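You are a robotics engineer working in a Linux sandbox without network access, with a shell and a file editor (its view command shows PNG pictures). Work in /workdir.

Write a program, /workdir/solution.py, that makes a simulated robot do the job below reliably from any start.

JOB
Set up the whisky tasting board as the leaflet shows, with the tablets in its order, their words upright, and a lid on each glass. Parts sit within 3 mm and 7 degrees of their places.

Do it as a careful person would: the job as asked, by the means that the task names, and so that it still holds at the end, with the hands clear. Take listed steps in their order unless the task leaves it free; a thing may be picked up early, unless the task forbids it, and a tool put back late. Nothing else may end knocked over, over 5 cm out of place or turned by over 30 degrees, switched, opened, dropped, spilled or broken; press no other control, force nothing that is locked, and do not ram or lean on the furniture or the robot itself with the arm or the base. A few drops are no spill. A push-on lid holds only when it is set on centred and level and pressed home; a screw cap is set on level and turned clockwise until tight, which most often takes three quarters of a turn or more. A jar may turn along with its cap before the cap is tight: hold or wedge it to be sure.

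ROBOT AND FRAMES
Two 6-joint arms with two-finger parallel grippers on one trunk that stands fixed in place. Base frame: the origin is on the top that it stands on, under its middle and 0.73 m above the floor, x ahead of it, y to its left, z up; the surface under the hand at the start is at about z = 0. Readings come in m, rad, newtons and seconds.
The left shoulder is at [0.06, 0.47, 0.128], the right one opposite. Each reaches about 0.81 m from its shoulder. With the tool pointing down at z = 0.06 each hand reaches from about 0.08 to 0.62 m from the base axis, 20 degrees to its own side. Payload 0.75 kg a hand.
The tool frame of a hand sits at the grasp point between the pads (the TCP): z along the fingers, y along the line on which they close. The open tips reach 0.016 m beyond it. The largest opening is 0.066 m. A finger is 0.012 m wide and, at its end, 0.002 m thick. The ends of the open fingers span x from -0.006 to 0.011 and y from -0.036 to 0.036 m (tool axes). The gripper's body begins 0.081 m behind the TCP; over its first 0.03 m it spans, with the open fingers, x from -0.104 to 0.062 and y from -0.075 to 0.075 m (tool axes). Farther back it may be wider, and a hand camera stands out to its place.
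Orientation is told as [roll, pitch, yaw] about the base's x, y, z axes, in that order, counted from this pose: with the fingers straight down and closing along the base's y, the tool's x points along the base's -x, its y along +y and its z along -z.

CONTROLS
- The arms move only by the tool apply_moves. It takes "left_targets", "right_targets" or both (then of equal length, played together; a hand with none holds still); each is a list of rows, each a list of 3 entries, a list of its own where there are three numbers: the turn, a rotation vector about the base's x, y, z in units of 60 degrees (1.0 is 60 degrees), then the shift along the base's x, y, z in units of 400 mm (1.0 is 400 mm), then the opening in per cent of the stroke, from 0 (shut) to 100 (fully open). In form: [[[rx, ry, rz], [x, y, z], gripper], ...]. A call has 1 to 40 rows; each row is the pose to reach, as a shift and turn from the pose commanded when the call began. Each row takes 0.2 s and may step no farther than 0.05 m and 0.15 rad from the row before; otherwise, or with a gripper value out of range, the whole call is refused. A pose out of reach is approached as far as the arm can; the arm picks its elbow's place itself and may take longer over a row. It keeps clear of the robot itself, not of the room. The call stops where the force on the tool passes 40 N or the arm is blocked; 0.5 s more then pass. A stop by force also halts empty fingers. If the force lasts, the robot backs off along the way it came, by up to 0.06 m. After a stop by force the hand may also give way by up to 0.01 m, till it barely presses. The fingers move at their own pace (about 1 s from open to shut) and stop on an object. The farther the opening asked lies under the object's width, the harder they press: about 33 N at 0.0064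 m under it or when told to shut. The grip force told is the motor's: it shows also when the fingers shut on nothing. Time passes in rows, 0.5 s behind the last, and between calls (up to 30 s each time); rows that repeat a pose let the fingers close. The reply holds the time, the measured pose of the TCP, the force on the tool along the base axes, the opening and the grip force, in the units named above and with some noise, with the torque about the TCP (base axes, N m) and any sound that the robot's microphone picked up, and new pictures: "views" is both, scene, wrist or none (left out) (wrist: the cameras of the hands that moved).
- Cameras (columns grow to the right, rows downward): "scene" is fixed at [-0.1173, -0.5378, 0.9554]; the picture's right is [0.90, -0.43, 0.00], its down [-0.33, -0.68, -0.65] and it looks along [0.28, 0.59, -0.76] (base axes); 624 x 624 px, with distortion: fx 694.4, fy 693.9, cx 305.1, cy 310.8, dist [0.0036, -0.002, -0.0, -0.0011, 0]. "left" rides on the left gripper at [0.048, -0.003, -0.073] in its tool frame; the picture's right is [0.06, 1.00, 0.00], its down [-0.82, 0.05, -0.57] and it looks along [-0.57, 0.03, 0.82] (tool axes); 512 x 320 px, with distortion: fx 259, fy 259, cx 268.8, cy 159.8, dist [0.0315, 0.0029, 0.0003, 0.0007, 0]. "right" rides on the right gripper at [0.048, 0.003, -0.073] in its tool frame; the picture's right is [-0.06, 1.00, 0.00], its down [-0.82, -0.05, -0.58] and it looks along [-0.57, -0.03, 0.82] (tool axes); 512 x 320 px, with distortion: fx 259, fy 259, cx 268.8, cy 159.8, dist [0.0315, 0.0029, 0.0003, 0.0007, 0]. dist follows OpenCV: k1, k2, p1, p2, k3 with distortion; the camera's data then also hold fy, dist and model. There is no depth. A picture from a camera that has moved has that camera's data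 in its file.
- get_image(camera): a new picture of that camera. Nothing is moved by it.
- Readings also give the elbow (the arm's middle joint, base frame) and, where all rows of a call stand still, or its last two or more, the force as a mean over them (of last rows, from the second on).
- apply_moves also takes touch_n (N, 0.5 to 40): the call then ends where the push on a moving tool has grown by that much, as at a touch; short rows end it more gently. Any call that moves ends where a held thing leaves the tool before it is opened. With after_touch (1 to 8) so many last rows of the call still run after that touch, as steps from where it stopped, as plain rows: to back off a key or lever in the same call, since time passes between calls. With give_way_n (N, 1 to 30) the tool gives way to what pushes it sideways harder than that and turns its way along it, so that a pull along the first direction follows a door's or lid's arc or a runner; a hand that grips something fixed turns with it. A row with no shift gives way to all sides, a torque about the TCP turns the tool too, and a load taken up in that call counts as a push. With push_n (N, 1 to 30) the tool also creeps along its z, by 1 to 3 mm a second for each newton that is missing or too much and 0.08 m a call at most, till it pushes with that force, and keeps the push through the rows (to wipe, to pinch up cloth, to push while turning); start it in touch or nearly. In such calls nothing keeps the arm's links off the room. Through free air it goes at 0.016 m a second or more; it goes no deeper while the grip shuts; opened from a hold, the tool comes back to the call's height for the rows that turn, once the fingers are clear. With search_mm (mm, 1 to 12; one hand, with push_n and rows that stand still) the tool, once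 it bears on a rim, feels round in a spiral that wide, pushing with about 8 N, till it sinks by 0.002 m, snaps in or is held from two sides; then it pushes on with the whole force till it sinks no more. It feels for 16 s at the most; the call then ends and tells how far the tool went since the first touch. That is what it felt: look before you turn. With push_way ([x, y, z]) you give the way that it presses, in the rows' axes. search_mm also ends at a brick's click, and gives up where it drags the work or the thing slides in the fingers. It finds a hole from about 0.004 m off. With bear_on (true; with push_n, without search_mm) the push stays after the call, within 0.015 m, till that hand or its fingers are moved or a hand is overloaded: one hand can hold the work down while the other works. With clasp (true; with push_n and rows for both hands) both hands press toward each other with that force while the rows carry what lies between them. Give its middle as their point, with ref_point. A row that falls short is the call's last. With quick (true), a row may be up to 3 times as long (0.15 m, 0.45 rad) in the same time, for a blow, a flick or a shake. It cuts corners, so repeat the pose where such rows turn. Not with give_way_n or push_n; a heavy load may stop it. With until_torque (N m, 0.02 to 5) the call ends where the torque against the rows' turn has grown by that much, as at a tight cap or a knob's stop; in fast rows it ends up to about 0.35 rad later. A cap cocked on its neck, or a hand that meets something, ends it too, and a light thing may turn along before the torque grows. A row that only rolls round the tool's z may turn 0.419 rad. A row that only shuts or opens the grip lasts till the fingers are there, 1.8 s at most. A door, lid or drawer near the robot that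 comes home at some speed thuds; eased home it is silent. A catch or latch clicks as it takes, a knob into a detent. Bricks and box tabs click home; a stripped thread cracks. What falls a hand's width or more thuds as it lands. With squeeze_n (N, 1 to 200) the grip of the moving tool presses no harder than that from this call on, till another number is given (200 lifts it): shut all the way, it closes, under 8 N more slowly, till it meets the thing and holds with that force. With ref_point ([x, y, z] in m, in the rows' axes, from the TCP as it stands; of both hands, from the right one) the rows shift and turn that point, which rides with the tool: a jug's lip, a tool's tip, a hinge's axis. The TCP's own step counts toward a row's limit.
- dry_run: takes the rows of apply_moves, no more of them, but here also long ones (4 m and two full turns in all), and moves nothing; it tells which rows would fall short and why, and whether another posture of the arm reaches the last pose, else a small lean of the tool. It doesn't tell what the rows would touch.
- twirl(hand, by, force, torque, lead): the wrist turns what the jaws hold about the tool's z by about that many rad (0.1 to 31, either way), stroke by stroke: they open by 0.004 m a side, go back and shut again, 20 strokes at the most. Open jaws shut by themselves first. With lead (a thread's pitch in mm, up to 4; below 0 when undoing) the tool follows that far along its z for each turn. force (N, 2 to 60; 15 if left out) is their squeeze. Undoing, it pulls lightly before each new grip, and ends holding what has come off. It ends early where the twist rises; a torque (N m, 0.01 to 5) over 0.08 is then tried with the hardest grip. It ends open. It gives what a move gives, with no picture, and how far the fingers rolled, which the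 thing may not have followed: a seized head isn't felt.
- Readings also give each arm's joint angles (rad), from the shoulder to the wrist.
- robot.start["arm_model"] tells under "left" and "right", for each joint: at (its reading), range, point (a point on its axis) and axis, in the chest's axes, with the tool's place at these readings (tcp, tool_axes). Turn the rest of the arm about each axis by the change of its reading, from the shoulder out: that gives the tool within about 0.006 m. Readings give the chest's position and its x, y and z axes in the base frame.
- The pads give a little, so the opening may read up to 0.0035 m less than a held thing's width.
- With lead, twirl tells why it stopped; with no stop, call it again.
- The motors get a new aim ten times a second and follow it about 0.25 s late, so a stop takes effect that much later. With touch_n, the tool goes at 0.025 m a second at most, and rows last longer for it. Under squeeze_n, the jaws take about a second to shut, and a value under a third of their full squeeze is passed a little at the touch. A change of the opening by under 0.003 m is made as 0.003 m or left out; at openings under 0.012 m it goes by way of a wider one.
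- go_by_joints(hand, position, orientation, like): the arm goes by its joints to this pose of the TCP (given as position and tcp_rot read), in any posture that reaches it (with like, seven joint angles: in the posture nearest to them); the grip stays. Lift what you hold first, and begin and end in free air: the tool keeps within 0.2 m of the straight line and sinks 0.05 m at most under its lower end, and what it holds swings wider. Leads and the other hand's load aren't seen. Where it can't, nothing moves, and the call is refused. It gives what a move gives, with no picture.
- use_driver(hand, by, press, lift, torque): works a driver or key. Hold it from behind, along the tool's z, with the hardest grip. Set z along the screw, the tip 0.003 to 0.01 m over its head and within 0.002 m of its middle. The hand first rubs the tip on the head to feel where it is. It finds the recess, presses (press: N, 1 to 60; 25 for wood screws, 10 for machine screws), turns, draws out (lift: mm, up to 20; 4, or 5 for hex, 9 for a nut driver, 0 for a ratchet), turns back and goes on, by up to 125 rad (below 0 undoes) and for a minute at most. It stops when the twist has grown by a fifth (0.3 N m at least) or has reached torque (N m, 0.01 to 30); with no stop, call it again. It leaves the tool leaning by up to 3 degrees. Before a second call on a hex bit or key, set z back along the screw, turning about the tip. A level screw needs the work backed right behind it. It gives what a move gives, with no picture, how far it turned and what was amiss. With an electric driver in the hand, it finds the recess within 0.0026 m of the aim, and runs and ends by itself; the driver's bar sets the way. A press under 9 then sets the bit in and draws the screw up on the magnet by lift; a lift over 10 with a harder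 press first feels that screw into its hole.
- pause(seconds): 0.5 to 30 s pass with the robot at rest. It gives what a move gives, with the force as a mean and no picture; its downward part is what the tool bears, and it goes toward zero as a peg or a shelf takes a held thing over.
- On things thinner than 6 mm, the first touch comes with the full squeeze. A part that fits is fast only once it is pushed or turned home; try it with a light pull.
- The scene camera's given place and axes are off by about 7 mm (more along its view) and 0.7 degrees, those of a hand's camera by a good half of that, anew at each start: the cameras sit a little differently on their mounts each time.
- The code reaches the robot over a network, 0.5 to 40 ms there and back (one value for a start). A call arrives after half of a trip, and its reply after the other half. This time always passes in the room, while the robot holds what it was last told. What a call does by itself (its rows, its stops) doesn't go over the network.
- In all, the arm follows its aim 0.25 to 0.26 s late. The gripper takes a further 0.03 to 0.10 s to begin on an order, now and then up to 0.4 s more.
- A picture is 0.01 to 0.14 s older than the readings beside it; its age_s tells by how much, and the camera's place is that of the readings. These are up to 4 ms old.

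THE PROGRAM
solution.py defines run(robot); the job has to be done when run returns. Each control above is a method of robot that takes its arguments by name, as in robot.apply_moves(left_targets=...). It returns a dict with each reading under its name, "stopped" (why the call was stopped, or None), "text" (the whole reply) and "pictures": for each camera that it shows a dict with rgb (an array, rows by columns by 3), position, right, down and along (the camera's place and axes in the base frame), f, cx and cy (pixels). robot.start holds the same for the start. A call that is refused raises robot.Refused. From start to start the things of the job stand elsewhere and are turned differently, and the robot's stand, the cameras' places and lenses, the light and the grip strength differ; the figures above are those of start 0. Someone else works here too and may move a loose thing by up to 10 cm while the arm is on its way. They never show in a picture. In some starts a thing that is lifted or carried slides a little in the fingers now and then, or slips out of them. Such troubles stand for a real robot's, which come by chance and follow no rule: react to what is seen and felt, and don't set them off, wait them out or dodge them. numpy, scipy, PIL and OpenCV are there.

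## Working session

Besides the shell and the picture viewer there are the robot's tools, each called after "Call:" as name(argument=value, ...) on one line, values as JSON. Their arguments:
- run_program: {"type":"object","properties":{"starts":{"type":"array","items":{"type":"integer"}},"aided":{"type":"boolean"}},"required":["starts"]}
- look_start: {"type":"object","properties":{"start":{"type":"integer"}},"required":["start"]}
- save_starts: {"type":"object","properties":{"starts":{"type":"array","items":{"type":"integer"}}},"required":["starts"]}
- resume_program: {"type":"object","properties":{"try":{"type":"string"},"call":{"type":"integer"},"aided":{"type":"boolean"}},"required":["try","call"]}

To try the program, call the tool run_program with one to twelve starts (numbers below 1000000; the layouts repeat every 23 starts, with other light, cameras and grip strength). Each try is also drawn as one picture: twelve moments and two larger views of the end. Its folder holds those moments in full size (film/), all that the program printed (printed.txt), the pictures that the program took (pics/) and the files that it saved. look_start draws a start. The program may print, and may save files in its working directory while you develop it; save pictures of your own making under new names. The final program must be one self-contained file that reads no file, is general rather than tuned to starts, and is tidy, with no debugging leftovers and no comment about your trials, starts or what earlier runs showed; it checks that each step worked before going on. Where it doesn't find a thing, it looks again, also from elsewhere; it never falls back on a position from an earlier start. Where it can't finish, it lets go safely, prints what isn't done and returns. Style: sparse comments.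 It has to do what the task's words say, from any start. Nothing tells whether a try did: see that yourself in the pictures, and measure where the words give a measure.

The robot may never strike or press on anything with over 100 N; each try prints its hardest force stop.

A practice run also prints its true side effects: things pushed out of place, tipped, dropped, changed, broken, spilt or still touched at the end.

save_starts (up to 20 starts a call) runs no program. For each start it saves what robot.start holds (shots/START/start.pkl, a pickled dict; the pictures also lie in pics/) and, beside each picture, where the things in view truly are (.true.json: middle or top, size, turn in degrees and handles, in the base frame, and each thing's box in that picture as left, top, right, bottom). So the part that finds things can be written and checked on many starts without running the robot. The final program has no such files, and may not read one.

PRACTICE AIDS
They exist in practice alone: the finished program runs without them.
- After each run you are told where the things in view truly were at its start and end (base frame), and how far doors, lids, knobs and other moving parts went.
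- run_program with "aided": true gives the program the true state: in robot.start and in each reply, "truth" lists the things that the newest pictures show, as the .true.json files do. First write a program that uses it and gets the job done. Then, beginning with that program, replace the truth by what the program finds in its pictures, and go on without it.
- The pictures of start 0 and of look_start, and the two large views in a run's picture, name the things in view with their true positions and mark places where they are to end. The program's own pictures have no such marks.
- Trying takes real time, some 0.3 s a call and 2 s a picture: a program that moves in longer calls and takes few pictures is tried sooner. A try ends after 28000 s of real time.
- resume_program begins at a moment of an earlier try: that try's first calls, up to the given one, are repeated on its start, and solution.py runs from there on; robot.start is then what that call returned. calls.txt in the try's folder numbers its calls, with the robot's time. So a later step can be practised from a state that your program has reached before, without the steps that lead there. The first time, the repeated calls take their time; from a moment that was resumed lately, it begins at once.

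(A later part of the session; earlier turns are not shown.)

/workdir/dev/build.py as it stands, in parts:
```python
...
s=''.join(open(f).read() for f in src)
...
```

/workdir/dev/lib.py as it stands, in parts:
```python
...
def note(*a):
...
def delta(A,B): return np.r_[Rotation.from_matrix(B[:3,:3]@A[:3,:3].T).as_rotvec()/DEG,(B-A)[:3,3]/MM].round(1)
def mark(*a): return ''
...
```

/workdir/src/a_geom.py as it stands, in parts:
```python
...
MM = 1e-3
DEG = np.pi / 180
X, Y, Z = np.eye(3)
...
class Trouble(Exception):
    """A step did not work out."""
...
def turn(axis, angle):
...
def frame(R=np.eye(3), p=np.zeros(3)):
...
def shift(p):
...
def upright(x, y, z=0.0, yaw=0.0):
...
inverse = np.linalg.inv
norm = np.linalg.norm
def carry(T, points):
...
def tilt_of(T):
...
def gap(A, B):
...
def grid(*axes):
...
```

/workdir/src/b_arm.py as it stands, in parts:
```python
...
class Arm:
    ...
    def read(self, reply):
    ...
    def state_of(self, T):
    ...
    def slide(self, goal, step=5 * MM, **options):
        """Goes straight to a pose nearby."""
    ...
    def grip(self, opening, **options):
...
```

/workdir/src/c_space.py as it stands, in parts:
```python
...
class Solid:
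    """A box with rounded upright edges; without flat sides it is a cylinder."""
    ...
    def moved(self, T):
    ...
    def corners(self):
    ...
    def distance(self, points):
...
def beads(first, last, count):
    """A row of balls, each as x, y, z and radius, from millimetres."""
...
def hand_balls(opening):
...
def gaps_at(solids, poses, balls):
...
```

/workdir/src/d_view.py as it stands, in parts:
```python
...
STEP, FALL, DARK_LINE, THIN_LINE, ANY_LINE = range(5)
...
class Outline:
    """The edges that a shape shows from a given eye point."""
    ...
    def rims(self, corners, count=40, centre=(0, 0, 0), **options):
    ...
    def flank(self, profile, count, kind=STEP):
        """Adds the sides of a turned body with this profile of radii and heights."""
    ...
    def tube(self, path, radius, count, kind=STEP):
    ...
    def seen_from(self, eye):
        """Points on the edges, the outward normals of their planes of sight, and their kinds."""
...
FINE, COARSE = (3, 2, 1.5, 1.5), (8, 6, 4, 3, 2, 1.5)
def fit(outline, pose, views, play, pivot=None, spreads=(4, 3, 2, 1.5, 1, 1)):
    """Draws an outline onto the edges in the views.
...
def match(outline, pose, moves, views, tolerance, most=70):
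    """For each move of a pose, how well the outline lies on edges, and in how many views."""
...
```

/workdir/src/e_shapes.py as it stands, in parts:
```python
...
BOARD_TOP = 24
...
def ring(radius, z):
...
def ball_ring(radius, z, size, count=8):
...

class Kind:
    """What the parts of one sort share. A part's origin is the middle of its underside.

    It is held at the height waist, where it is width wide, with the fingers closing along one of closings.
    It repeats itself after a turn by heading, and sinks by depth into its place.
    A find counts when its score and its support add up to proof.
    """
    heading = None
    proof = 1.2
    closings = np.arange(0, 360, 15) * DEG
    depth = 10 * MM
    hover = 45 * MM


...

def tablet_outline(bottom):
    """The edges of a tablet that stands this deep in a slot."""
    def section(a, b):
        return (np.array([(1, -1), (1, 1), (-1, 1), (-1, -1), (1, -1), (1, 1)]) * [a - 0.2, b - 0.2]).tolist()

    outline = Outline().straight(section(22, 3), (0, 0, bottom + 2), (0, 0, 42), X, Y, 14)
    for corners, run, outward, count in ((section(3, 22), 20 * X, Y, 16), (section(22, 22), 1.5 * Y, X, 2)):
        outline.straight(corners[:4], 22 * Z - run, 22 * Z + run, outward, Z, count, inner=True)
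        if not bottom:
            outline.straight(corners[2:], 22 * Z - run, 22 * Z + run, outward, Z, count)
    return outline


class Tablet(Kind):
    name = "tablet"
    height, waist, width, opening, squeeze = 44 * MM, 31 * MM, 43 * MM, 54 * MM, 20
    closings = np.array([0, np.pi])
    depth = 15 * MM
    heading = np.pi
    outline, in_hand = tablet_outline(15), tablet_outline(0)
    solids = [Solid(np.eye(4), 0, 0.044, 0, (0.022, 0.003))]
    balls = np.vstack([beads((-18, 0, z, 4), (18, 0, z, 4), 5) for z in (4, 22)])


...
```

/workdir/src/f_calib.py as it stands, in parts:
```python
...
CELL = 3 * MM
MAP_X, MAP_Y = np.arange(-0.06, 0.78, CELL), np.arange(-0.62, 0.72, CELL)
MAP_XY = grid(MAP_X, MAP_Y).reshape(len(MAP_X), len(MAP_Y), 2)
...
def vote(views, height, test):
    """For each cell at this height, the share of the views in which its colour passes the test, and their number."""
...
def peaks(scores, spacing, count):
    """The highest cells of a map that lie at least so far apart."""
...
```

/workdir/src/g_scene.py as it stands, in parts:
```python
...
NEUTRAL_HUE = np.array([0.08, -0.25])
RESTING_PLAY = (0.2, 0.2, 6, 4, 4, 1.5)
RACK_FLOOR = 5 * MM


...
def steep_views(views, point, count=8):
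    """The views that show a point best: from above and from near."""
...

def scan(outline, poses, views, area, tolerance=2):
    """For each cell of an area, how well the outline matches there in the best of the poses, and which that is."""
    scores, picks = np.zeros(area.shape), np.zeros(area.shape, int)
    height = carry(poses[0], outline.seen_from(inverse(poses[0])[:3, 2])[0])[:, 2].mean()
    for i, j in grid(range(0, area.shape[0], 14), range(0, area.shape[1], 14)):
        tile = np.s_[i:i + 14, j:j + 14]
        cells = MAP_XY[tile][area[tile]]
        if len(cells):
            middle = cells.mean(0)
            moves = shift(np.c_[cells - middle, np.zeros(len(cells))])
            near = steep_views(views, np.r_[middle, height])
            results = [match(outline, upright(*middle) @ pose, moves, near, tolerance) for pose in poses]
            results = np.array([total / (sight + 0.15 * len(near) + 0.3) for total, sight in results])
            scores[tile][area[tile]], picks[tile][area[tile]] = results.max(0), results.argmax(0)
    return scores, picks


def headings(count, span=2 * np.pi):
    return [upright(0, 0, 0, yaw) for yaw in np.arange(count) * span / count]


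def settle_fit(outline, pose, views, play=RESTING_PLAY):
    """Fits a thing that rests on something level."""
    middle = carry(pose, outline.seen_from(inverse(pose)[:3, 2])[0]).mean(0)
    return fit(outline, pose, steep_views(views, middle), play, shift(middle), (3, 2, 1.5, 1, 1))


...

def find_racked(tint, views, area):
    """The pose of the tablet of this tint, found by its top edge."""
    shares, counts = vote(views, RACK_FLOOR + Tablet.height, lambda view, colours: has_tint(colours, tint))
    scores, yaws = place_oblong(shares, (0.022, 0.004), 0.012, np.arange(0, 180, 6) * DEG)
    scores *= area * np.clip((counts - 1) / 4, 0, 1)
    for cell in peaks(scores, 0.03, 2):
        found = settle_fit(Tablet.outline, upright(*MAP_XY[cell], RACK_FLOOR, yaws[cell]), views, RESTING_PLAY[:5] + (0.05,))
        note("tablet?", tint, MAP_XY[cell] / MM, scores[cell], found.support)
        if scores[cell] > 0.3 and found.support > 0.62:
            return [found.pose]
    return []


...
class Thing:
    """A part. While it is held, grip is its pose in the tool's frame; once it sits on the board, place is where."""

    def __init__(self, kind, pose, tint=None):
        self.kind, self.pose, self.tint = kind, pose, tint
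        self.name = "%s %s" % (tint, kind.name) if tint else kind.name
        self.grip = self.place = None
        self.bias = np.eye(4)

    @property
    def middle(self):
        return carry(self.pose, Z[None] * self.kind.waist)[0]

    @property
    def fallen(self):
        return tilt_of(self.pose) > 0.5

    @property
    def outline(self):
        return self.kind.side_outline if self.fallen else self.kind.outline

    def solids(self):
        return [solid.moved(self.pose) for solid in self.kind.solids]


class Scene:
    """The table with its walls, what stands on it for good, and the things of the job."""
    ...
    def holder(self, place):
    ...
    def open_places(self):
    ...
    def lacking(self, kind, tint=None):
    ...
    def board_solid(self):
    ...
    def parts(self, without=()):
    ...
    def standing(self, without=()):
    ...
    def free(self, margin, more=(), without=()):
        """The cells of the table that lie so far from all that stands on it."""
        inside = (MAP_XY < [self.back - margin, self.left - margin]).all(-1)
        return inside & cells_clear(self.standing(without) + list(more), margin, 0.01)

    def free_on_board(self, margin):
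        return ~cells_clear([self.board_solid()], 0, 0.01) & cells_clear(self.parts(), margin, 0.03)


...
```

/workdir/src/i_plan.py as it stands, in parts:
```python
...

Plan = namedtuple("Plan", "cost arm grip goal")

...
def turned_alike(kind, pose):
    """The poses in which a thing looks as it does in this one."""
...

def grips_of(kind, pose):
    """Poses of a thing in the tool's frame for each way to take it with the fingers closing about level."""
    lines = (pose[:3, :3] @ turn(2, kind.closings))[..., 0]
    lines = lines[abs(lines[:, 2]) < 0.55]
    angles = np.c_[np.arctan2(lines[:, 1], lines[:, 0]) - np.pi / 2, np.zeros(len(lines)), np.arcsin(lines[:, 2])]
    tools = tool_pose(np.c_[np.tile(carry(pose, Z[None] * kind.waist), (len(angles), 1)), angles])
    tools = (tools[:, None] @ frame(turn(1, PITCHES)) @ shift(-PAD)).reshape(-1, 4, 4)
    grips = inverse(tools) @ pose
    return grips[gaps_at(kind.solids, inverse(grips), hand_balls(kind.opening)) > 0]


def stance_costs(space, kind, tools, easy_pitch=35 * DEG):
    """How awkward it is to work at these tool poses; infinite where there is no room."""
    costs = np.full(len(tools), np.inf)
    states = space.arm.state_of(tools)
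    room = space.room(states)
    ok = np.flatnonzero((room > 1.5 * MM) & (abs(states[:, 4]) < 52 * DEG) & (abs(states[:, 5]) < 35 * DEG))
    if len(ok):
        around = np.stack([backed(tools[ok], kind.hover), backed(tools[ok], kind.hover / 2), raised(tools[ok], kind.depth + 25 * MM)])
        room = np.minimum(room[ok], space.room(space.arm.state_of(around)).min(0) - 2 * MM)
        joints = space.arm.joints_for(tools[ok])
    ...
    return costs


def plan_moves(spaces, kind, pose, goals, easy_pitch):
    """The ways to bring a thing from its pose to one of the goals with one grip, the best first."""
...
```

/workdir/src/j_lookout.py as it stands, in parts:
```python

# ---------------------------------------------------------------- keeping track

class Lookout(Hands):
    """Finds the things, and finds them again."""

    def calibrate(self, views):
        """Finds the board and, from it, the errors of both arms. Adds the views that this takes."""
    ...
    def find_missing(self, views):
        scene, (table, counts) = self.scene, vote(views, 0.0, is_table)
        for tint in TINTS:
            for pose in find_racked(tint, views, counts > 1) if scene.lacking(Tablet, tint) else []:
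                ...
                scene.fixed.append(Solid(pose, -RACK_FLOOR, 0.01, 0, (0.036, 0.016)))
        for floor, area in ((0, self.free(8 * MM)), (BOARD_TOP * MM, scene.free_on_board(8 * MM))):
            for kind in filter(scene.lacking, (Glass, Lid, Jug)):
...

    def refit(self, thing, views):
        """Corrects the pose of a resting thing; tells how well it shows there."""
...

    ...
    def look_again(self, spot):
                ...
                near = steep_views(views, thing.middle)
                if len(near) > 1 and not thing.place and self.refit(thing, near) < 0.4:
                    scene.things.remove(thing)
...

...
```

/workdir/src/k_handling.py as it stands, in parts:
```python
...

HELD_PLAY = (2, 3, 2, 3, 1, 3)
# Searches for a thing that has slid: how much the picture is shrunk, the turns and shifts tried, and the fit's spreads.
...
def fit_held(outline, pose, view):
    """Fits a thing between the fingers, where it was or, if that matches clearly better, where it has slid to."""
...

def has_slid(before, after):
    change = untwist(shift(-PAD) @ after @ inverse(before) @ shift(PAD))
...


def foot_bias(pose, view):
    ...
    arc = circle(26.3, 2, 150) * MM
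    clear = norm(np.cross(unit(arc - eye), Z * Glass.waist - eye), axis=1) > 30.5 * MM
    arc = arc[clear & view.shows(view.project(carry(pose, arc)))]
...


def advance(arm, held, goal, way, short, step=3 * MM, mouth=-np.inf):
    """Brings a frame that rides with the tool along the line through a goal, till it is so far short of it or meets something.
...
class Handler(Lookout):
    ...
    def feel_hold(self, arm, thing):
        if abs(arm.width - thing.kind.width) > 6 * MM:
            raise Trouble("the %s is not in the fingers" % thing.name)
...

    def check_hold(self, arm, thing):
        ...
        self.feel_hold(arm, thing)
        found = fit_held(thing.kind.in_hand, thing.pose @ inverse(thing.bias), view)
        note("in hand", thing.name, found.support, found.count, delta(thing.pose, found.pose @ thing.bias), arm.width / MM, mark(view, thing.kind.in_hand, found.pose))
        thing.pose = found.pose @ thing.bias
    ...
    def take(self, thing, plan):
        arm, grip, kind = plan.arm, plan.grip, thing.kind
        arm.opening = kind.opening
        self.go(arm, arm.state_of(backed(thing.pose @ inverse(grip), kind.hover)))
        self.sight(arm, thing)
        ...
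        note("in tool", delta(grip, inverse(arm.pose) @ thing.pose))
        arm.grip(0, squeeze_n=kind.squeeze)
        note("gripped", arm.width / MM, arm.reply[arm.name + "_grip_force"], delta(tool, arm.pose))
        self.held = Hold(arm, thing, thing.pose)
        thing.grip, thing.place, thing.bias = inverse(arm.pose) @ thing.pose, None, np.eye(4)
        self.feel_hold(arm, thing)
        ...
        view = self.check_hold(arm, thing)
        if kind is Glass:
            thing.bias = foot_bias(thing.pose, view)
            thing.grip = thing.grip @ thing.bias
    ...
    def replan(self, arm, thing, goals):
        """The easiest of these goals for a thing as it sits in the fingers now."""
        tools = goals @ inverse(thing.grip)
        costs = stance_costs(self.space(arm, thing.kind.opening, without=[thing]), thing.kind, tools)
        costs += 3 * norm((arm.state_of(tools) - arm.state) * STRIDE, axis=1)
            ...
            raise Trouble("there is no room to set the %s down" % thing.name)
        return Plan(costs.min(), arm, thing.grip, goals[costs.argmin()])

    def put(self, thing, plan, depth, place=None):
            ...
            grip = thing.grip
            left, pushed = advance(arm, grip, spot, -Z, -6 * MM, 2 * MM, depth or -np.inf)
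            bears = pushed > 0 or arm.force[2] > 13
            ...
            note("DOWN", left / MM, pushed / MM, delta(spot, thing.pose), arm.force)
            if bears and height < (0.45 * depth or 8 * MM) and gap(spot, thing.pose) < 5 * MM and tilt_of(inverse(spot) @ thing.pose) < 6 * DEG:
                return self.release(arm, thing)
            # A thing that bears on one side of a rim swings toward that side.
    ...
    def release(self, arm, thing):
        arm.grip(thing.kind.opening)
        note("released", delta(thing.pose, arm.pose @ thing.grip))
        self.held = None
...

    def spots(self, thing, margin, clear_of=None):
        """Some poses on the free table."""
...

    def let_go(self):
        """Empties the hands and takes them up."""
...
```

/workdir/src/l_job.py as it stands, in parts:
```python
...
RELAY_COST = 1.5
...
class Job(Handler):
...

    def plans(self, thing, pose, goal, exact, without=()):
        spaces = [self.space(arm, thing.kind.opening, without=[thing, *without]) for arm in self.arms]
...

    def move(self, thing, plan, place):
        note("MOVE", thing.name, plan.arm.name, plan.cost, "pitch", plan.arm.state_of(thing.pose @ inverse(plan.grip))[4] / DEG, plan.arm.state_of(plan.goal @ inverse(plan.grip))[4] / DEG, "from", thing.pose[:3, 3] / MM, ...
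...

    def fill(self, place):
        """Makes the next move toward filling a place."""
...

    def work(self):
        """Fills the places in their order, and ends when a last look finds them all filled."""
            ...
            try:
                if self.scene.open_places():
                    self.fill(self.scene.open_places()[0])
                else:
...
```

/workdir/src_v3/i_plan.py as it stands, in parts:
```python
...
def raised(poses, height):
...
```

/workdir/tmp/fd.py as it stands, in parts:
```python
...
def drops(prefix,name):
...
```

```bash
cd /workdir && awk '$1>=442 && $1<=546' runs/020_start2/notes.txt | grep -v "step\|slid?" | cut -c1-140 | head -40; echo; awk '$1>=476 && $1<=556' runs/020_start8/notes.txt | grep -v "step\|slid?" | cut -c1-140 | head -30; echo;  awk '$1>=324 && $1<=337' runs/020_start5/notes.txt | grep -v "step" | cut -c1-140 | head -30
```

```text
442 board again 0.88 1895 [-0.   0.  -0.2  0.  -0.1 -0.3]
442 refit lid [0.98, 0.99] 251 [ 0.   0.   0.  -0.1 -0.4 -0. ] 
442 refit lid [0.89, 0.89] 297 [ 0.  -0.  -0.  -0.2  0.6 -0.9] 
442 refit jug [0.9, 0.91] 160 [-0.1  0.2 -2.3 -0.1  0.1  0. ] 
442 refit glass [0.07, 0.09] 536 [-0.  -0.  -0.  -0.2 -2.5  0.5] 
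442 found? glass [261. 112.] 0 0.49 0.19
442 lying? glass [531. 406.] 4 0.38 0.81
442 lying? glass [477. 124.] 8 0.26 0.28
442 lying? glass [471. 172.] 7 0.26 0.31
442 lying? glass [582. 406.] 2 0.26 0.48
442 STATE yellow tablet[414  24   9] red tablet[427 103   9] blue tablet[440 182   9] glass[356  34  14] lid[148 -78   1] lid[183 208   1] l
442 MOVE glass left 7.91 pitch -9.66 -10.19 from [485.82 364.74  27.29] to [452.77 434.52  26.  ] False
444 arrived 5.55
445 refit glass [0.76, 0.76] 79 [-0.1  0.1  0.3  0.9  0.8  1.5] 
449 refit glass [0.73, 0.71] 73 [ 0.1 -0.1  0.2  0.7  0.1 -0.9] 
449 in tool [ 0.1  0.2  0.1  0.8 -0.6  1.6]
450 gripped 53.40 17.00 [-0.1  0.   0.2  0.1 -0.5  0.8]
452 in hand glass 0.37 45 [-0.1 -0.1  0.9  0.8 -2.4 -1. ] 53.40 
452 foot 99 [-1.2  1.8  0. ] 1.3951514
453 arrived 2.59
454 in hand glass 0.82 64 [-1.  -5.2 -1.2  6.2 -3.  -2.7] 53.40 
454 REPLAN 0.10
455 arrived 4.04
456 in hand glass 0.83 63 [ 0.6  1.5 -0.1 -1.2  0.4 -0.2] 53.40 
461 in hand glass 0.81 64 [-0.3 -0.6 -0.1  0.5 -0.4  0. ] 53.40 
471 in hand glass 0.60 49 [-0.9 -3.9 -0.4  0.4 -0.6  4.1] 53.40 
471 DOWN -6.67 0.00 [-1.4 -4.8 -0.5  0.5 -0.7 -2.6] [ 0.9 -0.4  2.5]
473 in hand glass 0.72 48 [ 0.1 -0.6 -0.5 -1.  -0.2  1.4] 53.40 
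480 in hand glass 0.64 48 [ 0.1  1.1  0.5 -0.6  0.6 -0. ] 53.40 
489 in hand glass 0.72 49 [-0.3 -2.  -0.7  0.1 -0.7  3.2] 53.40 
489 DOWN -6.08 0.00 [-0.4 -0.9 -0.4  0.5 -0.6 -3.1] [0.9 0.5 3.5]
491 in hand glass 0.67 49 [-0.3 -0.9  0.1 -1.   0.3  1.5] 53.40 
499 in hand glass 0.70 49 [-0.   0.4  0.1 -0.1 -0.1  0.1] 53.40 
508 in hand glass 0.68 49 [-0.5 -1.8  0.1  0.3 -0.1  2.4] 53.40 
508 DOWN -6.83 0.00 [-0.6 -0.7  0.2 -0.2  0.1 -4.4] [3.9 0.9 2. ]
509 REPLAN 0.07
510 arrived 2.70
511 in hand glass 0.68 49 [-0.2 -1.  -0.1 -0.5  0.   1.3] 53.40 
517 in hand glass 0.63 49 [-0.1 -0.2 -0.1 -0.2 -0.1  0.4] 53.40 
527 in hand glass 0.59 49 [ 0.2  1.4  0.6  0.7  0.4 -1. ] 53.40 

476 refit glass [0.58, 0.58] 45 [ 0.  -0.   0.  -1.  -0.9 -0.7] 
476 MOVE glass left 0.09 pitch 0.00 0.51 from [215.05 -15.02  -0.17] to [426.26 354.19  14.  ] True
477 arrived 1.10
478 arrived 5.21
479 refit glass [0.88, 0.87] 84 [ 0.1 -0.1  0.   0.9 -0.9 -1. ] 
485 refit glass [0.7, 0.7] 44 [ 0.1 -0.1  0.1  0.1 -0.   1.3] 
485 in tool [-0.2 -0.8 -0.1 -1.2  0.6 -4.7]
486 gripped 53.20 18.10 [ 0.6  0.3  0.2 -0.3 -0.6 -4.2]
488 in hand glass 0.61 54 [ 0.6  0.4  0.  -0.9  1.3  0.1] 53.00 
489 arrived 5.36
490 in hand glass 0.75 55 [-0.7  1.9  0.  -2.4 -2.1  1. ] 52.10 
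490 board [0.69, 0.58] 13 [ 0.  -0.  -0.   0.9 -0.  -0. ] 
494 in hand glass 0.78 55 [-0.3 -0.3  0.   0.6 -0.7  0.2] 52.10 
494 board [0.86, 0.83] 7 [ 0.   0.   0.   0.6 -0.4  0. ] 
509 in hand glass 0.74 54 [ 2.9  2.1  0.2 -2.9  3.6  0.7] 51.70 
509 DOWN 7.97 4.69 [ 2.4  1.2  0.2 -1.6  2.6  8.8] [ 1.7 -1.   0.8]
511 in hand glass 0.83 54 [-0.5 -0.2 -0.1  0.3 -0.7 -0. ] 51.70 
511 board [0.92, 0.92] 12 [-0.  -0.   0.   0.6 -0.  -0.2] 
517 in hand glass 0.81 54 [-0.  -0.1  0.   0.1  0.1  0.1] 51.70 
517 board [0.82, 0.82] 11 [-0.  -0.  -0.   0.9 -0.  -0.2] 
529 in hand glass 0.70 53 [ 0.4 -0.1  0.   0.1  0.6  0.2] 51.60 
529 DOWN 9.49 4.09 [ 0.  -0.3  0.1 -0.4  0.9  9.6] [-2.5  0.8 -3.6]
531 in hand glass 0.79 53 [-0.1 -0.   0.1  0.  -0.2 -0. ] 51.60 
531 board [0.92, 0.92] 12 [ 0.  -0.   0.   0.7 -0.  -0.2] 
537 in hand glass 0.80 53 [-0.  -0.  -0.   0.1 -0.   0. ] 51.60 
537 board [0.91, 0.91] 11 [-0.  -0.  -0.   0.7 -0.  -0.1] 
553 in hand glass 0.72 54 [-0.1  0.3 -0.  -0.5 -0.1  0.4] 51.30 
553 DOWN -0.16 2.37 [-0.3  0.  -0.  -1.1 -0.4  0.1] [ 0.3 -0.4 -2.1]
554 released [ 0.1  0.1 -0.1 -0.9  0.3  0.3]
556 refit glass [0.78, 0.78] 86 [ 0.2 -0.  -0.   0.6 -0.5 -1.7] 

324 refit glass [0.91, 0.91] 84 [-0.1 -0.1 -0.   0.1 -0.2 -1.3] 
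324 board [1.0, 1.0] 31 [-0.  -0.  -0.2  0.5 -0.  -0.2] 
324 PLACED glass [-0.  -0.1  0.   0.3  0.1 -0.9]
324 MOVE glass right 5.38 pitch 40.00 -48.74 from [435.24  93.82  31.76] to [294. 112.   0.] False
325 arrived 2.61
326 arrived 7.76
327 refit glass [0.89, 0.89] 36 [ 0.   0.   1.6 -2.7  1.  -1.1] 
331 refit glass [0.7, 0.71] 41 [-0.  -0.  -0.1  0.5 -0.4  0.9] 
331 in tool [ 0.2 -1.   0.2 -1.1 -0.2  0.8]
332 gripped 53.70 18.40 [ 1.1 -0.   0.   0.6  0.2  0.2]
334   slid? 0.33 110 0.33 110 [0. 0. 0. 0. 0. 0.]
334   slid? 0.33 110 0.33 110 [0. 0. 0. 0. 0. 0.]
334 in hand glass 0.45 110 [-0.9 -0.1  0.4 -0.2 -0.5 -2.4] 53.70 
335 arrived 10.71
336   slid? 0.19 110 0.48 109 [-10.7   7.6  -0.   -9.7 -13.3   4.3]
336   slid? 0.19 110 0.48 109 [-10.7   7.6  -0.   -9.7 -13.3   4.3]
336 in hand glass 0.64 109 [-10.9   8.6  -0.1 -10.4 -13.1   5.6] 53.70 
336 REPLAN inf
336 TROUBLE there is no room to set the glass down
336 REPLAN inf
336 let go 53.70
337 STOPPED right stopped in row 6 (right hand): the force on the tool changed by as much as was asked; the commanded pose now lies on the r
```

```bash
cd /workdir && cp -r src src_v4 && python3 - <<'E'
def sub(p,*pairs):
    p='src/'+p;s=open(p).read()
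    for a,b in zip(pairs[::2],pairs[1::2]):
        if isinstance(a,tuple):
            i=s.index(a[0]);j=s.index(a[1],i) if a[1] else len(s);s=s[:i]+b+s[j:]
        else:
            assert a in s,(p,a);s=s.replace(a,b)
    open(p,'w').write(s)

sub('e_shapes.py',("class Kind:","def tablet_outline"),'''def site(waist, width, opening, closings=range(0, 360, 15)):
    return Site(waist * MM, width * MM, opening * MM, np.array(closings) * DEG)


# A thing is held at the height waist, where it is width wide, with the fingers closing along one of closings.
Site = namedtuple("Site", "waist width opening closings")


class Kind:
    """What the parts of one sort share. A part's origin is the middle of its underside.

    It is held at the first of its sites, and at the others only when it has fallen.
    It repeats itself after a turn by heading, and sinks by depth into its place.
    Standing, a find counts when its score and its support add up to proof.
    Fallen, it is looked for at the tilts in falls, and needs fallen_proof. Past side_tilt it shows its side_outline.
    It lies at the tilt and spin in lying, and comes upright when it is let go at the tilt in righting.
    """
    heading = None
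    proof, fallen_proof = 1.2, 0.68
    side_tilt = 0.5
    depth = 10 * MM
    hover = 45 * MM

    @classmethod
    def outline_at(cls, pose):
        return cls.side_outline if tilt_of(pose) > cls.side_tilt else cls.outline

    @classmethod
    def resting(cls, tilt, spin=0):
        """The pose at this tilt and spin, in degrees, in which the thing's middle is over the origin and it touches the table."""
        pose = frame(turn(0, tilt * DEG) @ turn(2, spin * DEG)) @ shift(-Z * cls.height / 2)
        return raised(pose, -min(solid.moved(pose).corners()[:, 2].min() for solid in cls.solids))


BOWL = [(13, 47), (22, 55), (27.9, 76), (23.6, 100), (20.8, 123)]


class Glass(Kind):
    name, height = "glass", 125 * MM
    sites = [site(76, 55, 66), site(25, 8, 26)]
    hover, proof, fallen_proof = 68 * MM, 0.88, 0.55
    falls, lying, righting = (25, 40, 55, 68, 79, 88.5, 99), (88.5, 0), 10
    body = outline = Outline().tube(ring(20.55, 125.4), 0, 60, DARK_LINE).flank(BOWL, 20, ANY_LINE)
    in_hand = Outline().tube(ring(20.55, 125.4), 0, 60, DARK_LINE).tube(ring(7.9, 43.7), 0, 30, THIN_LINE).flank(BOWL, 12, ANY_LINE)
    side_outline = (Outline().tube(ring(20.55, 125.4), 0, 24).flank(BOWL, 20)
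                    .tube([(0, 0, 10), (0, 0, 36)], 2.2, 8).tube(ring(26, 1), 0, 30))
    solids = stack((0, 4, 26.3), (4, 45, 7), (45, 56, 22), (56, 100, 28), (100, 125, 23.5))
    balls = np.vstack([beads((0, 0, 76, 29), (0, 0, 106, 26), 2), beads((0, 0, 15, 8), (0, 0, 45, 16), 2), ball_ring(22, 4, 4, 12)])


class Lid(Kind):
    name, height = "lid", 25 * MM
    sites = [site(20, 15, 34), site(7.5, 47, 62)]
    depth, side_tilt = 7 * MM, 1.3
    falls, lying, righting = (22, 45, 136, 180), (136, 0), 60
    body = outline = in_hand = (Outline().rims([(17, 6.5), (24, 6.5), (23.1, 8.8), (8, 8.8)], 48, inner=True)
                                .flank([(8, 11), (8, 21)], 5).rims([(8, 20), (8, 22.7), (6.2, 25), (0, 25)], 20))
    side_outline = Outline().rims([(0, 0), (17, 0), (17, 6.5), (24, 6.5), (23.1, 8.8), (8, 8.8)], 40, inner=True)
    solids = stack((0, 6.5, 18), (6.5, 9, 24), (9, 25, 8))
    balls = np.vstack([ball_ring(21, 6, 4, 12), ball_ring(13, 4, 4, 6), beads((0, 0, 17, 8), (0, 0, 17, 8), 1)])


JUG_LIP = [(22 * np.cos(a), 22 * np.sin(a)) for a in np.radians(np.arange(-120, 121, 30))]
JUG_LIP = np.c_[[(-28, 0), (-26, -4.5), (-19, -12.5)] + JUG_LIP + [(-19, 12.5), (-26, 4.5), (-28, 0)], np.full(15, 67.3)]
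JUG_HANDLE = [(26, 0, 62.5), (33, 0, 63.5), (39, 0, 58.5), (41.5, 0, 50), (39, 0, 41), (30, 0, 31)]


def jug_wall():
    return (Outline().flank([(25, 3), (25, 32)], 8).flank([(24.6, 36), (21.5, 53)], 4)
            .rims([(0, 0), (24, 0), (25, 1.5), (25, 30)], 30))


class Jug(Kind):
    name, height = "jug", 68 * MM
    sites = [site(30, 48, 64, [side + off for side in (90, 270) for off in range(-36, 37, 12)]), site(20, 48, 64)]
    hover, proof = 58 * MM, 1.1
    heading = 2 * np.pi
    falls, lying, righting = (25, 45, 68, 92), (92, -32), 12
    body = Outline().tube(ring(22, 67.3), 0, 40).flank([(25, 3), (25, 32)], 6)
    outline = in_hand = jug_wall().tube(JUG_LIP, 0, 60).tube(JUG_HANDLE, 3.2, 14)
    side_outline = jug_wall().tube(ring(22, 67.3), 0, 20)
    solids = stack((0, 68, 25)) + [Solid(shift([0.0085, 0, 0]), 0.025, 0.068, 0.005, (0.0315, 0))]
    balls = np.vstack([ball_ring(20, 5, 5, 12), beads((0, 0, 26, 26), (0, 0, 50, 28), 2), beads((33, 0, 38, 10), (36, 0, 58, 10), 2)])


''',
'''def site(waist, width, opening, closings=range(0, 360, 15)):
    return Site(waist * MM, width * MM, opening * MM, np.array(closings) * DEG)


# A thing is held at the height waist, where it is width wide, with the fingers closing along one of closings.
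Site = namedtuple("Site", "waist width opening closings")
''','''def stack(*discs):
    return [Solid(np.eye(4), *np.array(disc) * MM) for disc in discs]


# A thing is held at the height waist, where it is width wide, with the fingers closing along one of closings.
Site = namedtuple("Site", "waist width opening closings")


def site(waist, width, opening, closings=range(0, 360, 15)):
    return Site(waist * MM, width * MM, opening * MM, np.array(closings) * DEG)
''',
'''    name = "tablet"
    height, waist, width, opening, squeeze = 44 * MM, 31 * MM, 43 * MM, 54 * MM, 20
    closings = np.array([0, np.pi])
''','''    name, height = "tablet", 44 * MM
    sites = [site(31, 43, 54, (0, 180))]
''',
"    outline, in_hand = tablet_outline(15), tablet_outline(0)\n","    outline = tablet_outline(15)\n    side_outline = in_hand = tablet_outline(0)\n",
"beads((0, 0, 17, 8), (0, 0, 17, 8), 1)","ball_ring(0, 17, 8, 1)")

sub('g_scene.py',("def scan(","def headings"),'''def scan(shapes, views, area, stride=1):
    """For cells of an area, how well the best of some outlines, each in its pose, matches there, and which that is."""
    scores, picks = np.zeros(area.shape), np.zeros(area.shape, int)
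    outline, pose = shapes[0]
    height, size = middle_of(outline, pose)[2], 4 + 10 * stride
    for i, j in grid(range(0, area.shape[0], size), range(0, area.shape[1], size)):
        tile = np.s_[i:i + size:stride, j:j + size:stride]
        cells = MAP_XY[tile][area[tile]]
        if len(cells):
            middle = cells.mean(0)
            moves = shift(np.c_[cells - middle, np.zeros(len(cells))])
            near = steep_views(views, np.r_[middle, height], 10 - 2 * stride)
            results = [match(outline, upright(*middle) @ pose, moves, near, 1 + stride) for outline, pose in shapes]
            results = np.array([total / (sight + 0.15 * len(near) + 0.3) for total, sight in results])
            scores[tile][area[tile]], picks[tile][area[tile]] = results.max(0), results.argmax(0)
    return scores, picks


def middle_of(outline, pose):
    return carry(pose, outline.seen_from(inverse(pose)[:3, 2])[0]).mean(0)


''',
("def settle_fit(","def find_racked"),'''def settle_fit(outline, pose, views, play=RESTING_PLAY, spreads=(3, 2, 1.5, 1, 1)):
    middle = middle_of(outline, pose)
    return fit(outline, pose, steep_views(views, middle), play, shift(middle), spreads)


def find_spin(kind, pose, views):
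    """Turns a thing about its own axis till it matches best."""
    if not kind.heading:
        return pose
    near, nudges = steep_views(views, middle_of(kind.outline, pose)), shift(grid(*[[-CELL, 0, CELL]] * 2, [0]))
    return max((pose @ T for T in headings(36)), key=lambda T: match(kind.outline, T, nudges, near, 2)[0].max())


def find_upright(kind, views, area, count, floor):
    """Poses of round things that stand on a floor of this height, or a little askew."""
    scores, _ = scan([(kind.body, shift(Z * floor))], views, area)
    poses = []
    for cell in peaks(scores, 0.04, count + 2):
        if scores[cell] < 0.38:
            break
        found = settle_fit(kind.outline, find_spin(kind, upright(*MAP_XY[cell], floor), views), views)
        askew = settle_fit(kind.outline, found.pose, views, FALLEN_PLAY, COARSE + (1, 1))
        note("found?", kind.name, MAP_XY[cell] / MM, floor, scores[cell], found.support, askew.support, tilt_of(askew.pose) / DEG)
        if askew.support > found.support + 0.08 and tilt_of(askew.pose) > 4 * DEG:
            found = askew
        if scores[cell] + found.support > kind.proof:
            poses.append(found.pose)
    return poses[:count]


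def find_fallen(kind, views, floors):
    """Poses of things that lie or lean in areas with floors of given heights, the surest first."""
    rests = [T @ kind.resting(tilt) for tilt in kind.falls for T in headings(int(30 * np.sin(tilt * DEG)) + 1)]
    finds = []
    for floor, area in floors:
        shapes = [(kind.outline_at(rest), raised(rest, floor)) for rest in rests]
        scores, picks = scan(shapes, views, area, 2)
        for cell in filter(scores.__getitem__, peaks(scores, 0.012, 20)):
            outline, rest = shapes[picks[cell]]
            found = settle_fit(outline, upright(*MAP_XY[cell]) @ rest, views, FALLEN_PLAY, (5, 4, 3, 2, 1.5, 1, 1))
            finds.append((found.support * found.count / (found.count + 50), found.pose))
    finds.sort(key=lambda find: -find[0])
    note("fallen?", kind.name, [(round(float(merit), 2), (pose[:3, 3] / MM).round().tolist(), round(tilt_of(pose) / DEG)) for merit, pose in finds[:4]])
    return [find_spin(kind, pose, views) for merit, pose in finds if merit > kind.fallen_proof]


''',
"RESTING_PLAY = (0.2, 0.2, 6, 4, 4, 1.5)\n","RESTING_PLAY = (0.2, 0.2, 6, 4, 4, 1.5)\nFALLEN_PLAY = (5, 5, 6, 4, 4, 4)\n",
"While it is held, grip is its pose in the tool's frame; once it sits on the board, place is where.","While it is held at a site, grip is its pose in the tool's frame; once it sits on the board, place is where.",
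"        self.grip = self.place = None\n","        self.site = self.grip = self.place = None\n",
"Z[None] * self.kind.waist)[0]","Z[None] * self.kind.sites[0].waist)[0]",
"        return self.kind.side_outline if self.fallen else self.kind.outline\n","        return self.kind.outline_at(self.pose)\n",
"cells_clear(self.standing(without) + list(more), margin, 0.01)","cells_clear(self.standing(without) + list(more), margin)",
("    def free_on_board(",None),'''    def over_board(self, margin):
        return ~cells_clear([self.board_solid()], margin)


def cells_clear(solids, margin):
    area = np.ones(MAP_XY.shape[:2], bool)
    for height in (0.01, 0.03, 0.08):
        points = grid(MAP_X, MAP_Y, [height])
        for solid in solids:
            area &= solid.distance(points).reshape(area.shape) > margin
    return area
''')

sub('j_lookout.py',("        for floor, area in ((0, self.free(8","    def refit("),'''        for floor, area in ((0, self.free(8 * MM)), (BOARD_TOP * MM, scene.over_board(0) & cells_clear(scene.parts(), 8 * MM))):
            for kind in filter(scene.lacking, (Glass, Lid, Jug)):
                scene.things += [Thing(kind, pose) for pose in find_upright(kind, views, area & (counts > 1), scene.lacking(kind), floor)]
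        for kind in filter(scene.lacking, (Glass, Lid, Jug)):
            area = WORK_AREA & (counts > 2)
            for pose in find_fallen(kind, views, [(0, area), (19 * MM, area & scene.over_board(0.05))]):
                if scene.lacking(kind) and gaps_at(scene.parts(), pose[None], kind.balls)[0] > -8 * MM:
                    scene.things.append(Thing(kind, pose))

''',
"        scene, (table, counts) = self.scene, vote(views, 0.0, is_table)\n","        scene, (_, counts) = self.scene, vote(views, 0.0, is_table)\n",
"if len(near) > 1 and not thing.place and self.refit(thing, near) < 0.4:","if len(near) > 1 and not thing.place and (thing.fallen or self.refit(thing, near) < 0.4):",
"# ---------------------------------------------------------------- keeping track\n\n","# ---------------------------------------------------------------- keeping track\n\nWORK_AREA = ((MAP_XY > [0, -0.28]) & (MAP_XY < [0.66, 0.62])).all(-1)\n\n\n")

sub('i_plan.py','"cost arm grip goal"','"cost arm site grip goal"',
"def grips_of(kind, pose):","def grips_of(kind, site, pose):","kind.closings","site.closings","kind.waist","site.waist","hand_balls(kind.opening)","hand_balls(site.opening)",
("def plan_moves",None),'''def plan_moves(space, kind, site, pose, goals, easy_pitch):
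    """The ways to bring a thing from its pose to one of the goals with one grip."""
    grips = grips_of(kind, site, pose)
    takes = stance_costs(space, kind, pose @ inverse(grips))
    grips, takes = grips[np.isfinite(takes)], takes[np.isfinite(takes)] + (site is not kind.sites[0])
    if not len(grips):
        return []
    tools = goals[None] @ inverse(grips)[:, None]
    _, first, index = np.unique(tools.round(3).reshape(-1, 16) + 0.0, return_index=True, return_inverse=True, axis=0)
    puts = stance_costs(space, kind, tools.reshape(-1, 4, 4)[first], easy_pitch)[index].reshape(tools.shape[:2])
    swing = space.arm.state_of(tools)[..., 3] - space.arm.state_of(pose @ inverse(grips))[:, None, 3]
    costs = takes[:, None] + puts + 0.1 * abs(swing)
    return [Plan(costs[i, j], space.arm, site, grips[i], goals[j]) for i, j in enumerate(costs.argmin(1)) if np.isfinite(costs[i, j])]
''',
'''    grips = inverse(tools) @ pose
    return grips[gaps_at(kind.solids, inverse(grips), hand_balls(site.opening)) > 0]''','''    return inverse(tools[gaps_at(kind.solids, inverse(pose) @ tools, hand_balls(site.opening)) > 0]) @ pose''',
'''    lines = lines[abs(lines[:, 2]) < 0.55]
''','''    lines = lines[abs(lines[:, 2]) <= max(abs(lines[:, 2]).min(), 0.55)]
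''',
'''    costs = np.full(len(tools), np.inf)
''','''    costs = np.full(len(tools), np.inf)
    if not len(tools):
        return costs
''')

sub('k_handling.py',"Z * Glass.waist","Z * Glass.sites[0].waist",
"abs(arm.width - thing.kind.width) > 6 * MM","abs(arm.width - thing.site.width) > 6 * MM",
'''        found = fit_held(thing.kind.in_hand, thing.pose @ inverse(thing.bias), view)
        note("in hand", thing.name, found.support, found.count, delta(thing.pose, found.pose @ thing.bias), arm.width / MM, mark(view, thing.kind.in_hand, found.pose))''',
'''        outline = thing.kind.in_hand if seen_from_above(thing) else thing.kind.side_outline
        found = fit_held(outline, thing.pose @ inverse(thing.bias), view)
        note("in hand", thing.name, found.support, found.count, delta(thing.pose, found.pose @ thing.bias), arm.width / MM, mark(view, outline, found.pose))''',
"def has_slid(",'''def seen_from_above(thing):
    return thing.grip[2, 2] < -0.5


def has_slid(''',
"        arm.opening = kind.opening\n","        arm.opening = plan.site.opening\n",
"squeeze_n=kind.squeeze","squeeze_n=SQUEEZE","HELD_PLAY = (","SQUEEZE = 20\nHELD_PLAY = (",
"thing.grip, thing.place, thing.bias = inverse(arm.pose) @ thing.pose, None, np.eye(4)","thing.site, thing.grip, thing.place, thing.bias = plan.site, inverse(arm.pose) @ thing.pose, None, np.eye(4)",
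"        if kind is Glass:\n            thing.bias","        if kind is Glass and seen_from_above(thing):\n            thing.bias",
"self.space(arm, thing.kind.opening, without=[thing])","self.space(arm, thing.site.opening, without=[thing])",
"Plan(costs.min(), arm, thing.grip,","Plan(costs.min(), arm, thing.site, thing.grip,",
"advance(arm, grip, spot, -Z, -6 * MM, 2 * MM, depth or -np.inf)","advance(arm, grip, spot, -Z, -(6 if depth else 14) * MM, 2 * MM, depth or -np.inf)",
'''            if bears and height < (0.45 * depth or 8 * MM) and gap(spot, thing.pose) < 5 * MM and tilt_of(inverse(spot) @ thing.pose) < 6 * DEG:
''','''            off = max(gap(spot, thing.pose) / (5 * MM), tilt_of(inverse(spot) @ thing.pose) / (6 * DEG))
            if bears and (height < 0.45 * depth and off < 1 if depth else height < 10 * MM and off < 2):
''',
"        arm.grip(thing.kind.opening)\n","        arm.grip(thing.site.opening)\n",
("    def spots(","    def let_go("),'''    def spots(self, thing, margin, clear_of=()):
        """Some poses on the free table."""
        area = self.free(margin, [thing]) & ((MAP_XY > [0.06, -0.2]) & (MAP_XY < [0.5, 0.6])).all(-1)
        for point in clear_of:
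            area &= norm(MAP_XY - point[:2], axis=-1) > 0.15
        cells = peaks(self.rng.random(area.shape) * area, 0.03, 40)
        return [upright(*MAP_XY[cell], 0, self.rng.uniform(-np.pi, np.pi)) for cell in cells if area[cell]]

    def set_back(self, arm, thing, origin):
        """Sets a held thing down where it stood, else on the free table, else wherever it comes to bear."""
        kind = thing.kind
        choices = [[origin]] if tilt_of(origin) < 0.1 else []
        if kind is not Tablet:
            spots = self.spots(thing, 45 * MM)
            choices += [spots, [spot @ kind.resting(kind.righting) for spot in spots]]
        for spots in filter(None, choices):
            with suppress(Trouble):
                self.feel_hold(arm, thing)
                goals = np.concatenate([turned_alike(kind, spot) for spot in spots])
                return self.put(thing, self.replan(arm, thing, goals), 10 * MM * (kind is Tablet))
        note("let go", arm.width / MM)
        with suppress(Trouble):
            self.feel_hold(arm, thing)
            arm.slide(raised(arm.pose, -arm.pose[2, 3]), touch_n=8)
        self.focus, self.held = arm.pose[:3, 3], None
        self.scene.things.remove(thing)
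        arm.grip(thing.site.opening)

''')

sub('l_job.py',("    def plans(","    def move("),'''    def plan(self, thing, start, end, exact=False, without=()):
        """The best way to bring a thing from one pose to another with one grip, or None."""
        kind, plans = thing.kind, []
        for site in kind.sites if tilt_of(start) > 0.5 else kind.sites[:1]:
            for arm in self.arms:
                space = self.space(arm, site.opening, without=[thing, *without])
                plans += plan_moves(space, kind, site, start, turned_alike(kind, end), (20 if exact else 45) * DEG)
        return min(plans, key=lambda plan: plan.cost, default=None)

    def relay(self, thing, goal, clear_of=()):
        """The best plan to set a thing down on the table so that it can go on to its goal from there, or None.

        A fallen thing may also be let go aslant, to right itself, or be laid where it can be stood up.
        """
        kind, spots = thing.kind, self.spots(thing, 45 * MM, clear_of)
        stages = [(spot, spot, goal, 1) for spot in spots]
        if thing.fallen:
            lying, aslant = kind.resting(*kind.lying), kind.resting(kind.righting)
            stages += [(spot @ aslant, spot, goal, 2.5) for spot in spots]
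            stages += [(spot @ lying, spot @ lying, spot @ aslant, 3) for spot in self.spots(thing, 15 * MM + kind.height / 2, clear_of)]
        options = []
        for put, rest, then, moves in stages:
            first = self.plan(thing, thing.pose, put)
            second = first and self.plan(thing, rest, then, then is goal)
            if second:
                options.append(first._replace(cost=first.cost + second.cost + moves * RELAY_COST + 2 * gap(put, thing.pose)))
        return min(options, key=lambda plan: plan.cost, default=None)

    def blocker(self, thing, start, end, others):
        """Which of some other things has to go first so that a thing can be brought from one pose to another, or None."""
        near = [other for other in others if other is not thing and other.kind is not Tablet]
        near = sorted(near, key=lambda other: min(gap(other.pose, start), gap(other.pose, end)))[:4]
        if near and not self.plan(thing, start, end):
            for group in [[other] for other in near] + [near]:
                if self.plan(thing, start, end, without=group):
                    return group[0]
        return None

''',
("    def fill(","    def work("),'''    def set_aside(self, thing, clear_of=(), waiting=()):
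        """Moves a thing to the free table, after whatever keeps the hands from it."""
        scene = self.scene
        place = thing.place or next(place for place in scene.open_places() if place.kind is thing.kind)
        for _ in range(4):
            self.focus = thing.middle
            plan = self.plan(thing, thing.pose, thing.pose) and self.relay(thing, scene.goal(place), clear_of)
            if plan:
                return self.move(thing, plan, None)
            covered = [scene.holder(other.place.under) for other in scene.things if other.place and other.place.under]
            other = self.blocker(thing, thing.pose, thing.pose, [other for other in scene.things if other not in [*covered, *waiting]])
            if not other:
                break
            self.set_aside(other, [*clear_of, thing.middle], [*waiting, thing])
        raise Trouble("no way was found to move the %s" % thing.name)

    def fill(self, place):
        """Makes the next move toward filling a place."""
        scene, goal = self.scene, self.scene.goal(place)
        loose = [thing for thing in scene.things if not thing.place]
        fitting = [thing for thing in loose if (thing.kind, thing.tint) == (place.kind, place.tint)]
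        self.focus = fitting[0].middle if fitting else goal[:3, 3]
        squatters = [thing for thing in loose if gaps_at(thing.solids(), goal[None], place.kind.balls)[0] < 0]
        free = [thing for thing in fitting if not set(squatters) - {thing}]
        options = [(self.plan(thing, thing.pose, goal, True), thing, place) for thing in free]
        if place.kind is not Tablet and not any(plan and plan.cost < 3.5 for plan, _, _ in options):
            options += [(self.relay(thing, goal), thing, None) for thing in free]
        options = [option for option in options if option[0]]
        if options:
            plan, thing, place = min(options, key=lambda option: option[0].cost)
            return self.move(thing, plan, place)
        for thing in fitting:
            other = self.blocker(thing, thing.pose, goal, loose) or self.blocker(thing, goal, goal, loose)
            if other:
                return self.set_aside(other, [thing.middle, goal[:3, 3]])
        for thing in squatters + fitting:
            if thing.kind is not Tablet:
                return self.set_aside(thing, [goal[:3, 3]])
        raise Trouble("no way was found to bring the %s" % place.name)

''',
'''                if self.scene.open_places():
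                    self.fill(''','''                fallen = [thing for thing in self.scene.things if thing.fallen]
                if fallen:
                    self.set_aside(fallen[0])
                elif self.scene.open_places():
                    self.fill(''')
E
grep -n "\.plans\|kind\.opening\|kind\.waist\|kind\.width\|\.rests\|free_on_board\|find_lying" src/*.py dev/*.py tmp/drop.py; python3 dev/build.py; cat dev/fake.py | head -70
```

```text
2127 lines
# kinematic stand-in for quick syntax checks
exec(open('/workdir/dev/lib.py').read())
class Fake:
    class Refused(Exception): pass
    def __init__(s,k):
        s.start=shot(k);s.start['truth']=truth(k);s.cur=dict(s.start);s.n=0;s.rows=0
    def apply_moves(s,**k):
        s.n+=1
        for h in('left','right'):
            if h+'_targets' in k:
                r,p,g=k[h+'_targets'][-1];s.rows+=len(k[h+'_targets'])
                s.cur[h+'_position']=np.array(s.cur[h+'_position'])+np.array(p)*.4
                s.cur[h+'_tcp_rot']=(Rotation.from_rotvec(np.array(r)*60*DEG)*Rotation.from_euler('xyz',s.cur[h+'_tcp_rot'])).as_euler('xyz')
        return dict(s.cur,stopped=None)
```

```bash
cd /workdir && cat > tmp/f4.py <<'E'
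exec(open('/workdir/tmp/fd.py').read())
name=sys.argv[1];kind={'lid':Lid,'jug':Jug,'glass':Glass}[name]
for d in drops(sys.argv[2],name):
    V=d['views'];
    for v in V: v.arm.table_hue=np.zeros(2)
    _,counts=vote(V,0.0,is_table);S=Scene();S.board=d['board'];area=WORK_AREA&(counts>2);t0=time.time()
    print(d['run'],d['n'],'true',(d['centre']/MM).round(),round(d['tilt']/DEG),len(V),'area %.2f'%(area.sum()*9e-6))
    P=find_fallen(kind,V,[(0,area),(.019,area&S.over_board(.05))]);print('    ',[(carry(p,Z[None]*kind.height/2)[0]/MM).round() for p in P[:2]],'%ds'%(time.time()-t0),flush=True)
E
export OMP_NUM_THREADS=1; (python3 tmp/f4.py lid 019 > tmp/o0.txt 2>&1 &  python3 tmp/f4.py jug 019 > tmp/o1.txt 2>&1; wait); cat tmp/o0.txt tmp/o1.txt | cut -c1-250
```

```text
019_start2 506 true [295.   0.  18.] 34 7 area 0.25
fallen? lid [(0.78, [300.0, -0.0, 8.0], 33), (0.78, [300.0, -0.0, 8.0], 33), (0.77, [300.0, -0.0, 8.0], 33), (0.72, [191.0, 91.0, 2.0], 1)]
     [array([294.,   1.,  19.]), array([294.,   1.,  19.])] 15s
019_start3 554 true [231. 144.  16.] 20 7 area 0.28
fallen? lid [(0.9, [285.0, 195.0, 7.0], 1), (0.9, [285.0, 196.0, 7.0], 1), (0.86, [231.0, 148.0, 5.0], 18), (0.84, [346.0, 125.0, 23.0], 1)]
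     [array([286., 195.,  19.]), array([286., 195.,  19.])] 18s
019_start4 353 true [286. 207.  22.] 52 7 area 0.26
fallen? lid [(0.78, [296.0, 84.0, 24.0], 2), (0.78, [296.0, 84.0, 24.0], 2), (0.74, [295.0, 204.0, 15.0], 53), (0.73, [295.0, 204.0, 14.0], 53)]
     [array([296.,  85.,  37.]), array([296.,  85.,  37.])] 17s
019_start4 386 true [149. 104.  13.] 137 7 area 0.24
fallen? lid [(0.83, [295.0, 86.0, 25.0], 3), (0.83, [295.0, 86.0, 25.0], 3), (0.72, [295.0, 204.0, 14.0], 53), (0.7, [295.0, 204.0, 14.0], 48)]
     [array([295.,  85.,  37.]), array([295.,  85.,  37.])] 16s
019_start4 486 true [452. 245.  13.] 136 7 area 0.28
fallen? lid [(0.73, [295.0, 203.0, 16.0], 53), (0.71, [295.0, 203.0, 14.0], 48), (0.66, [459.0, 243.0, 23.0], 136), (0.66, [459.0, 243.0, 23.0], 136)]
     [array([285., 207.,  23.]), array([286., 206.,  23.])] 18s
019_start9 657 true [262. 198.  17.] 21 7 area 0.29
fallen? lid [(0.84, [262.0, 202.0, 5.0], 21), (0.84, [262.0, 202.0, 5.0], 21), (0.78, [128.0, 262.0, -1.0], 2), (0.73, [479.0, 142.0, 0.0], 2)]
     [array([262., 198.,  16.]), array([262., 198.,  16.])] 19s
019_start9 688 true [269. 193.  16.] 18 7 area 0.26
fallen? lid [(0.88, [269.0, 196.0, 5.0], 17), (0.87, [269.0, 196.0, 5.0], 16), (0.77, [86.0, 69.0, -1.0], 2), (0.71, [479.0, 142.0, -1.0], 3)]
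     [array([269., 193.,  16.]), array([269., 193.,  17.])] 19s
019_start9 749 true [353. 604.  13.] 137 7 area 0.26
fallen? lid [(0.75, [270.0, 197.0, 5.0], 18), (0.74, [270.0, 197.0, 5.0], 18), (0.53, [373.0, 332.0, 26.0], 22), (0.52, [376.0, 245.0, 28.0], 136)]
     [array([269., 193.,  17.]), array([269., 193.,  17.])] 17s
019_start1 638 true [192. -38.  39.] 31 7 area 0.22
fallen? jug [(0.76, [196.0, -62.0, 1.0], 1), (0.53, [309.0, -210.0, 32.0], 93), (0.5, [180.0, -51.0, 5.0], 19), (0.49, [412.0, 141.0, 41.0], 44)]
     [array([197., -63.,  35.])] 17s
019_start2 635 true [314. 161.  44.] 60 7 area 0.31
fallen? jug [(0.76, [290.0, 168.0, 22.0], 61), (0.76, [290.0, 168.0, 22.0], 61), (0.76, [290.0, 168.0, 22.0], 61), (0.5, [292.0, 167.0, 19.0], 48)]
     [array([316., 153.,  38.]), array([316., 153.,  38.])] 24s
019_start3 586 true [217.  14.  19.] 93 7 area 0.25
fallen? jug [(0.48, [244.0, 19.0, 20.0], 74), (0.44, [183.0, 26.0, 23.0], 88), (0.43, [390.0, 139.0, 42.0], 98), (0.43, [342.0, 126.0, 24.0], 39)]
     [] 19s
019_start4 417 true [272. -86.  19.] 93 7 area 0.24
fallen? jug [(0.59, [289.0, -57.0, 26.0], 91), (0.52, [244.0, -104.0, 23.0], 84), (0.52, [244.0, -105.0, 24.0], 84), (0.49, [3.0, 35.0, 33.0], 78)]
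     [] 20s
```

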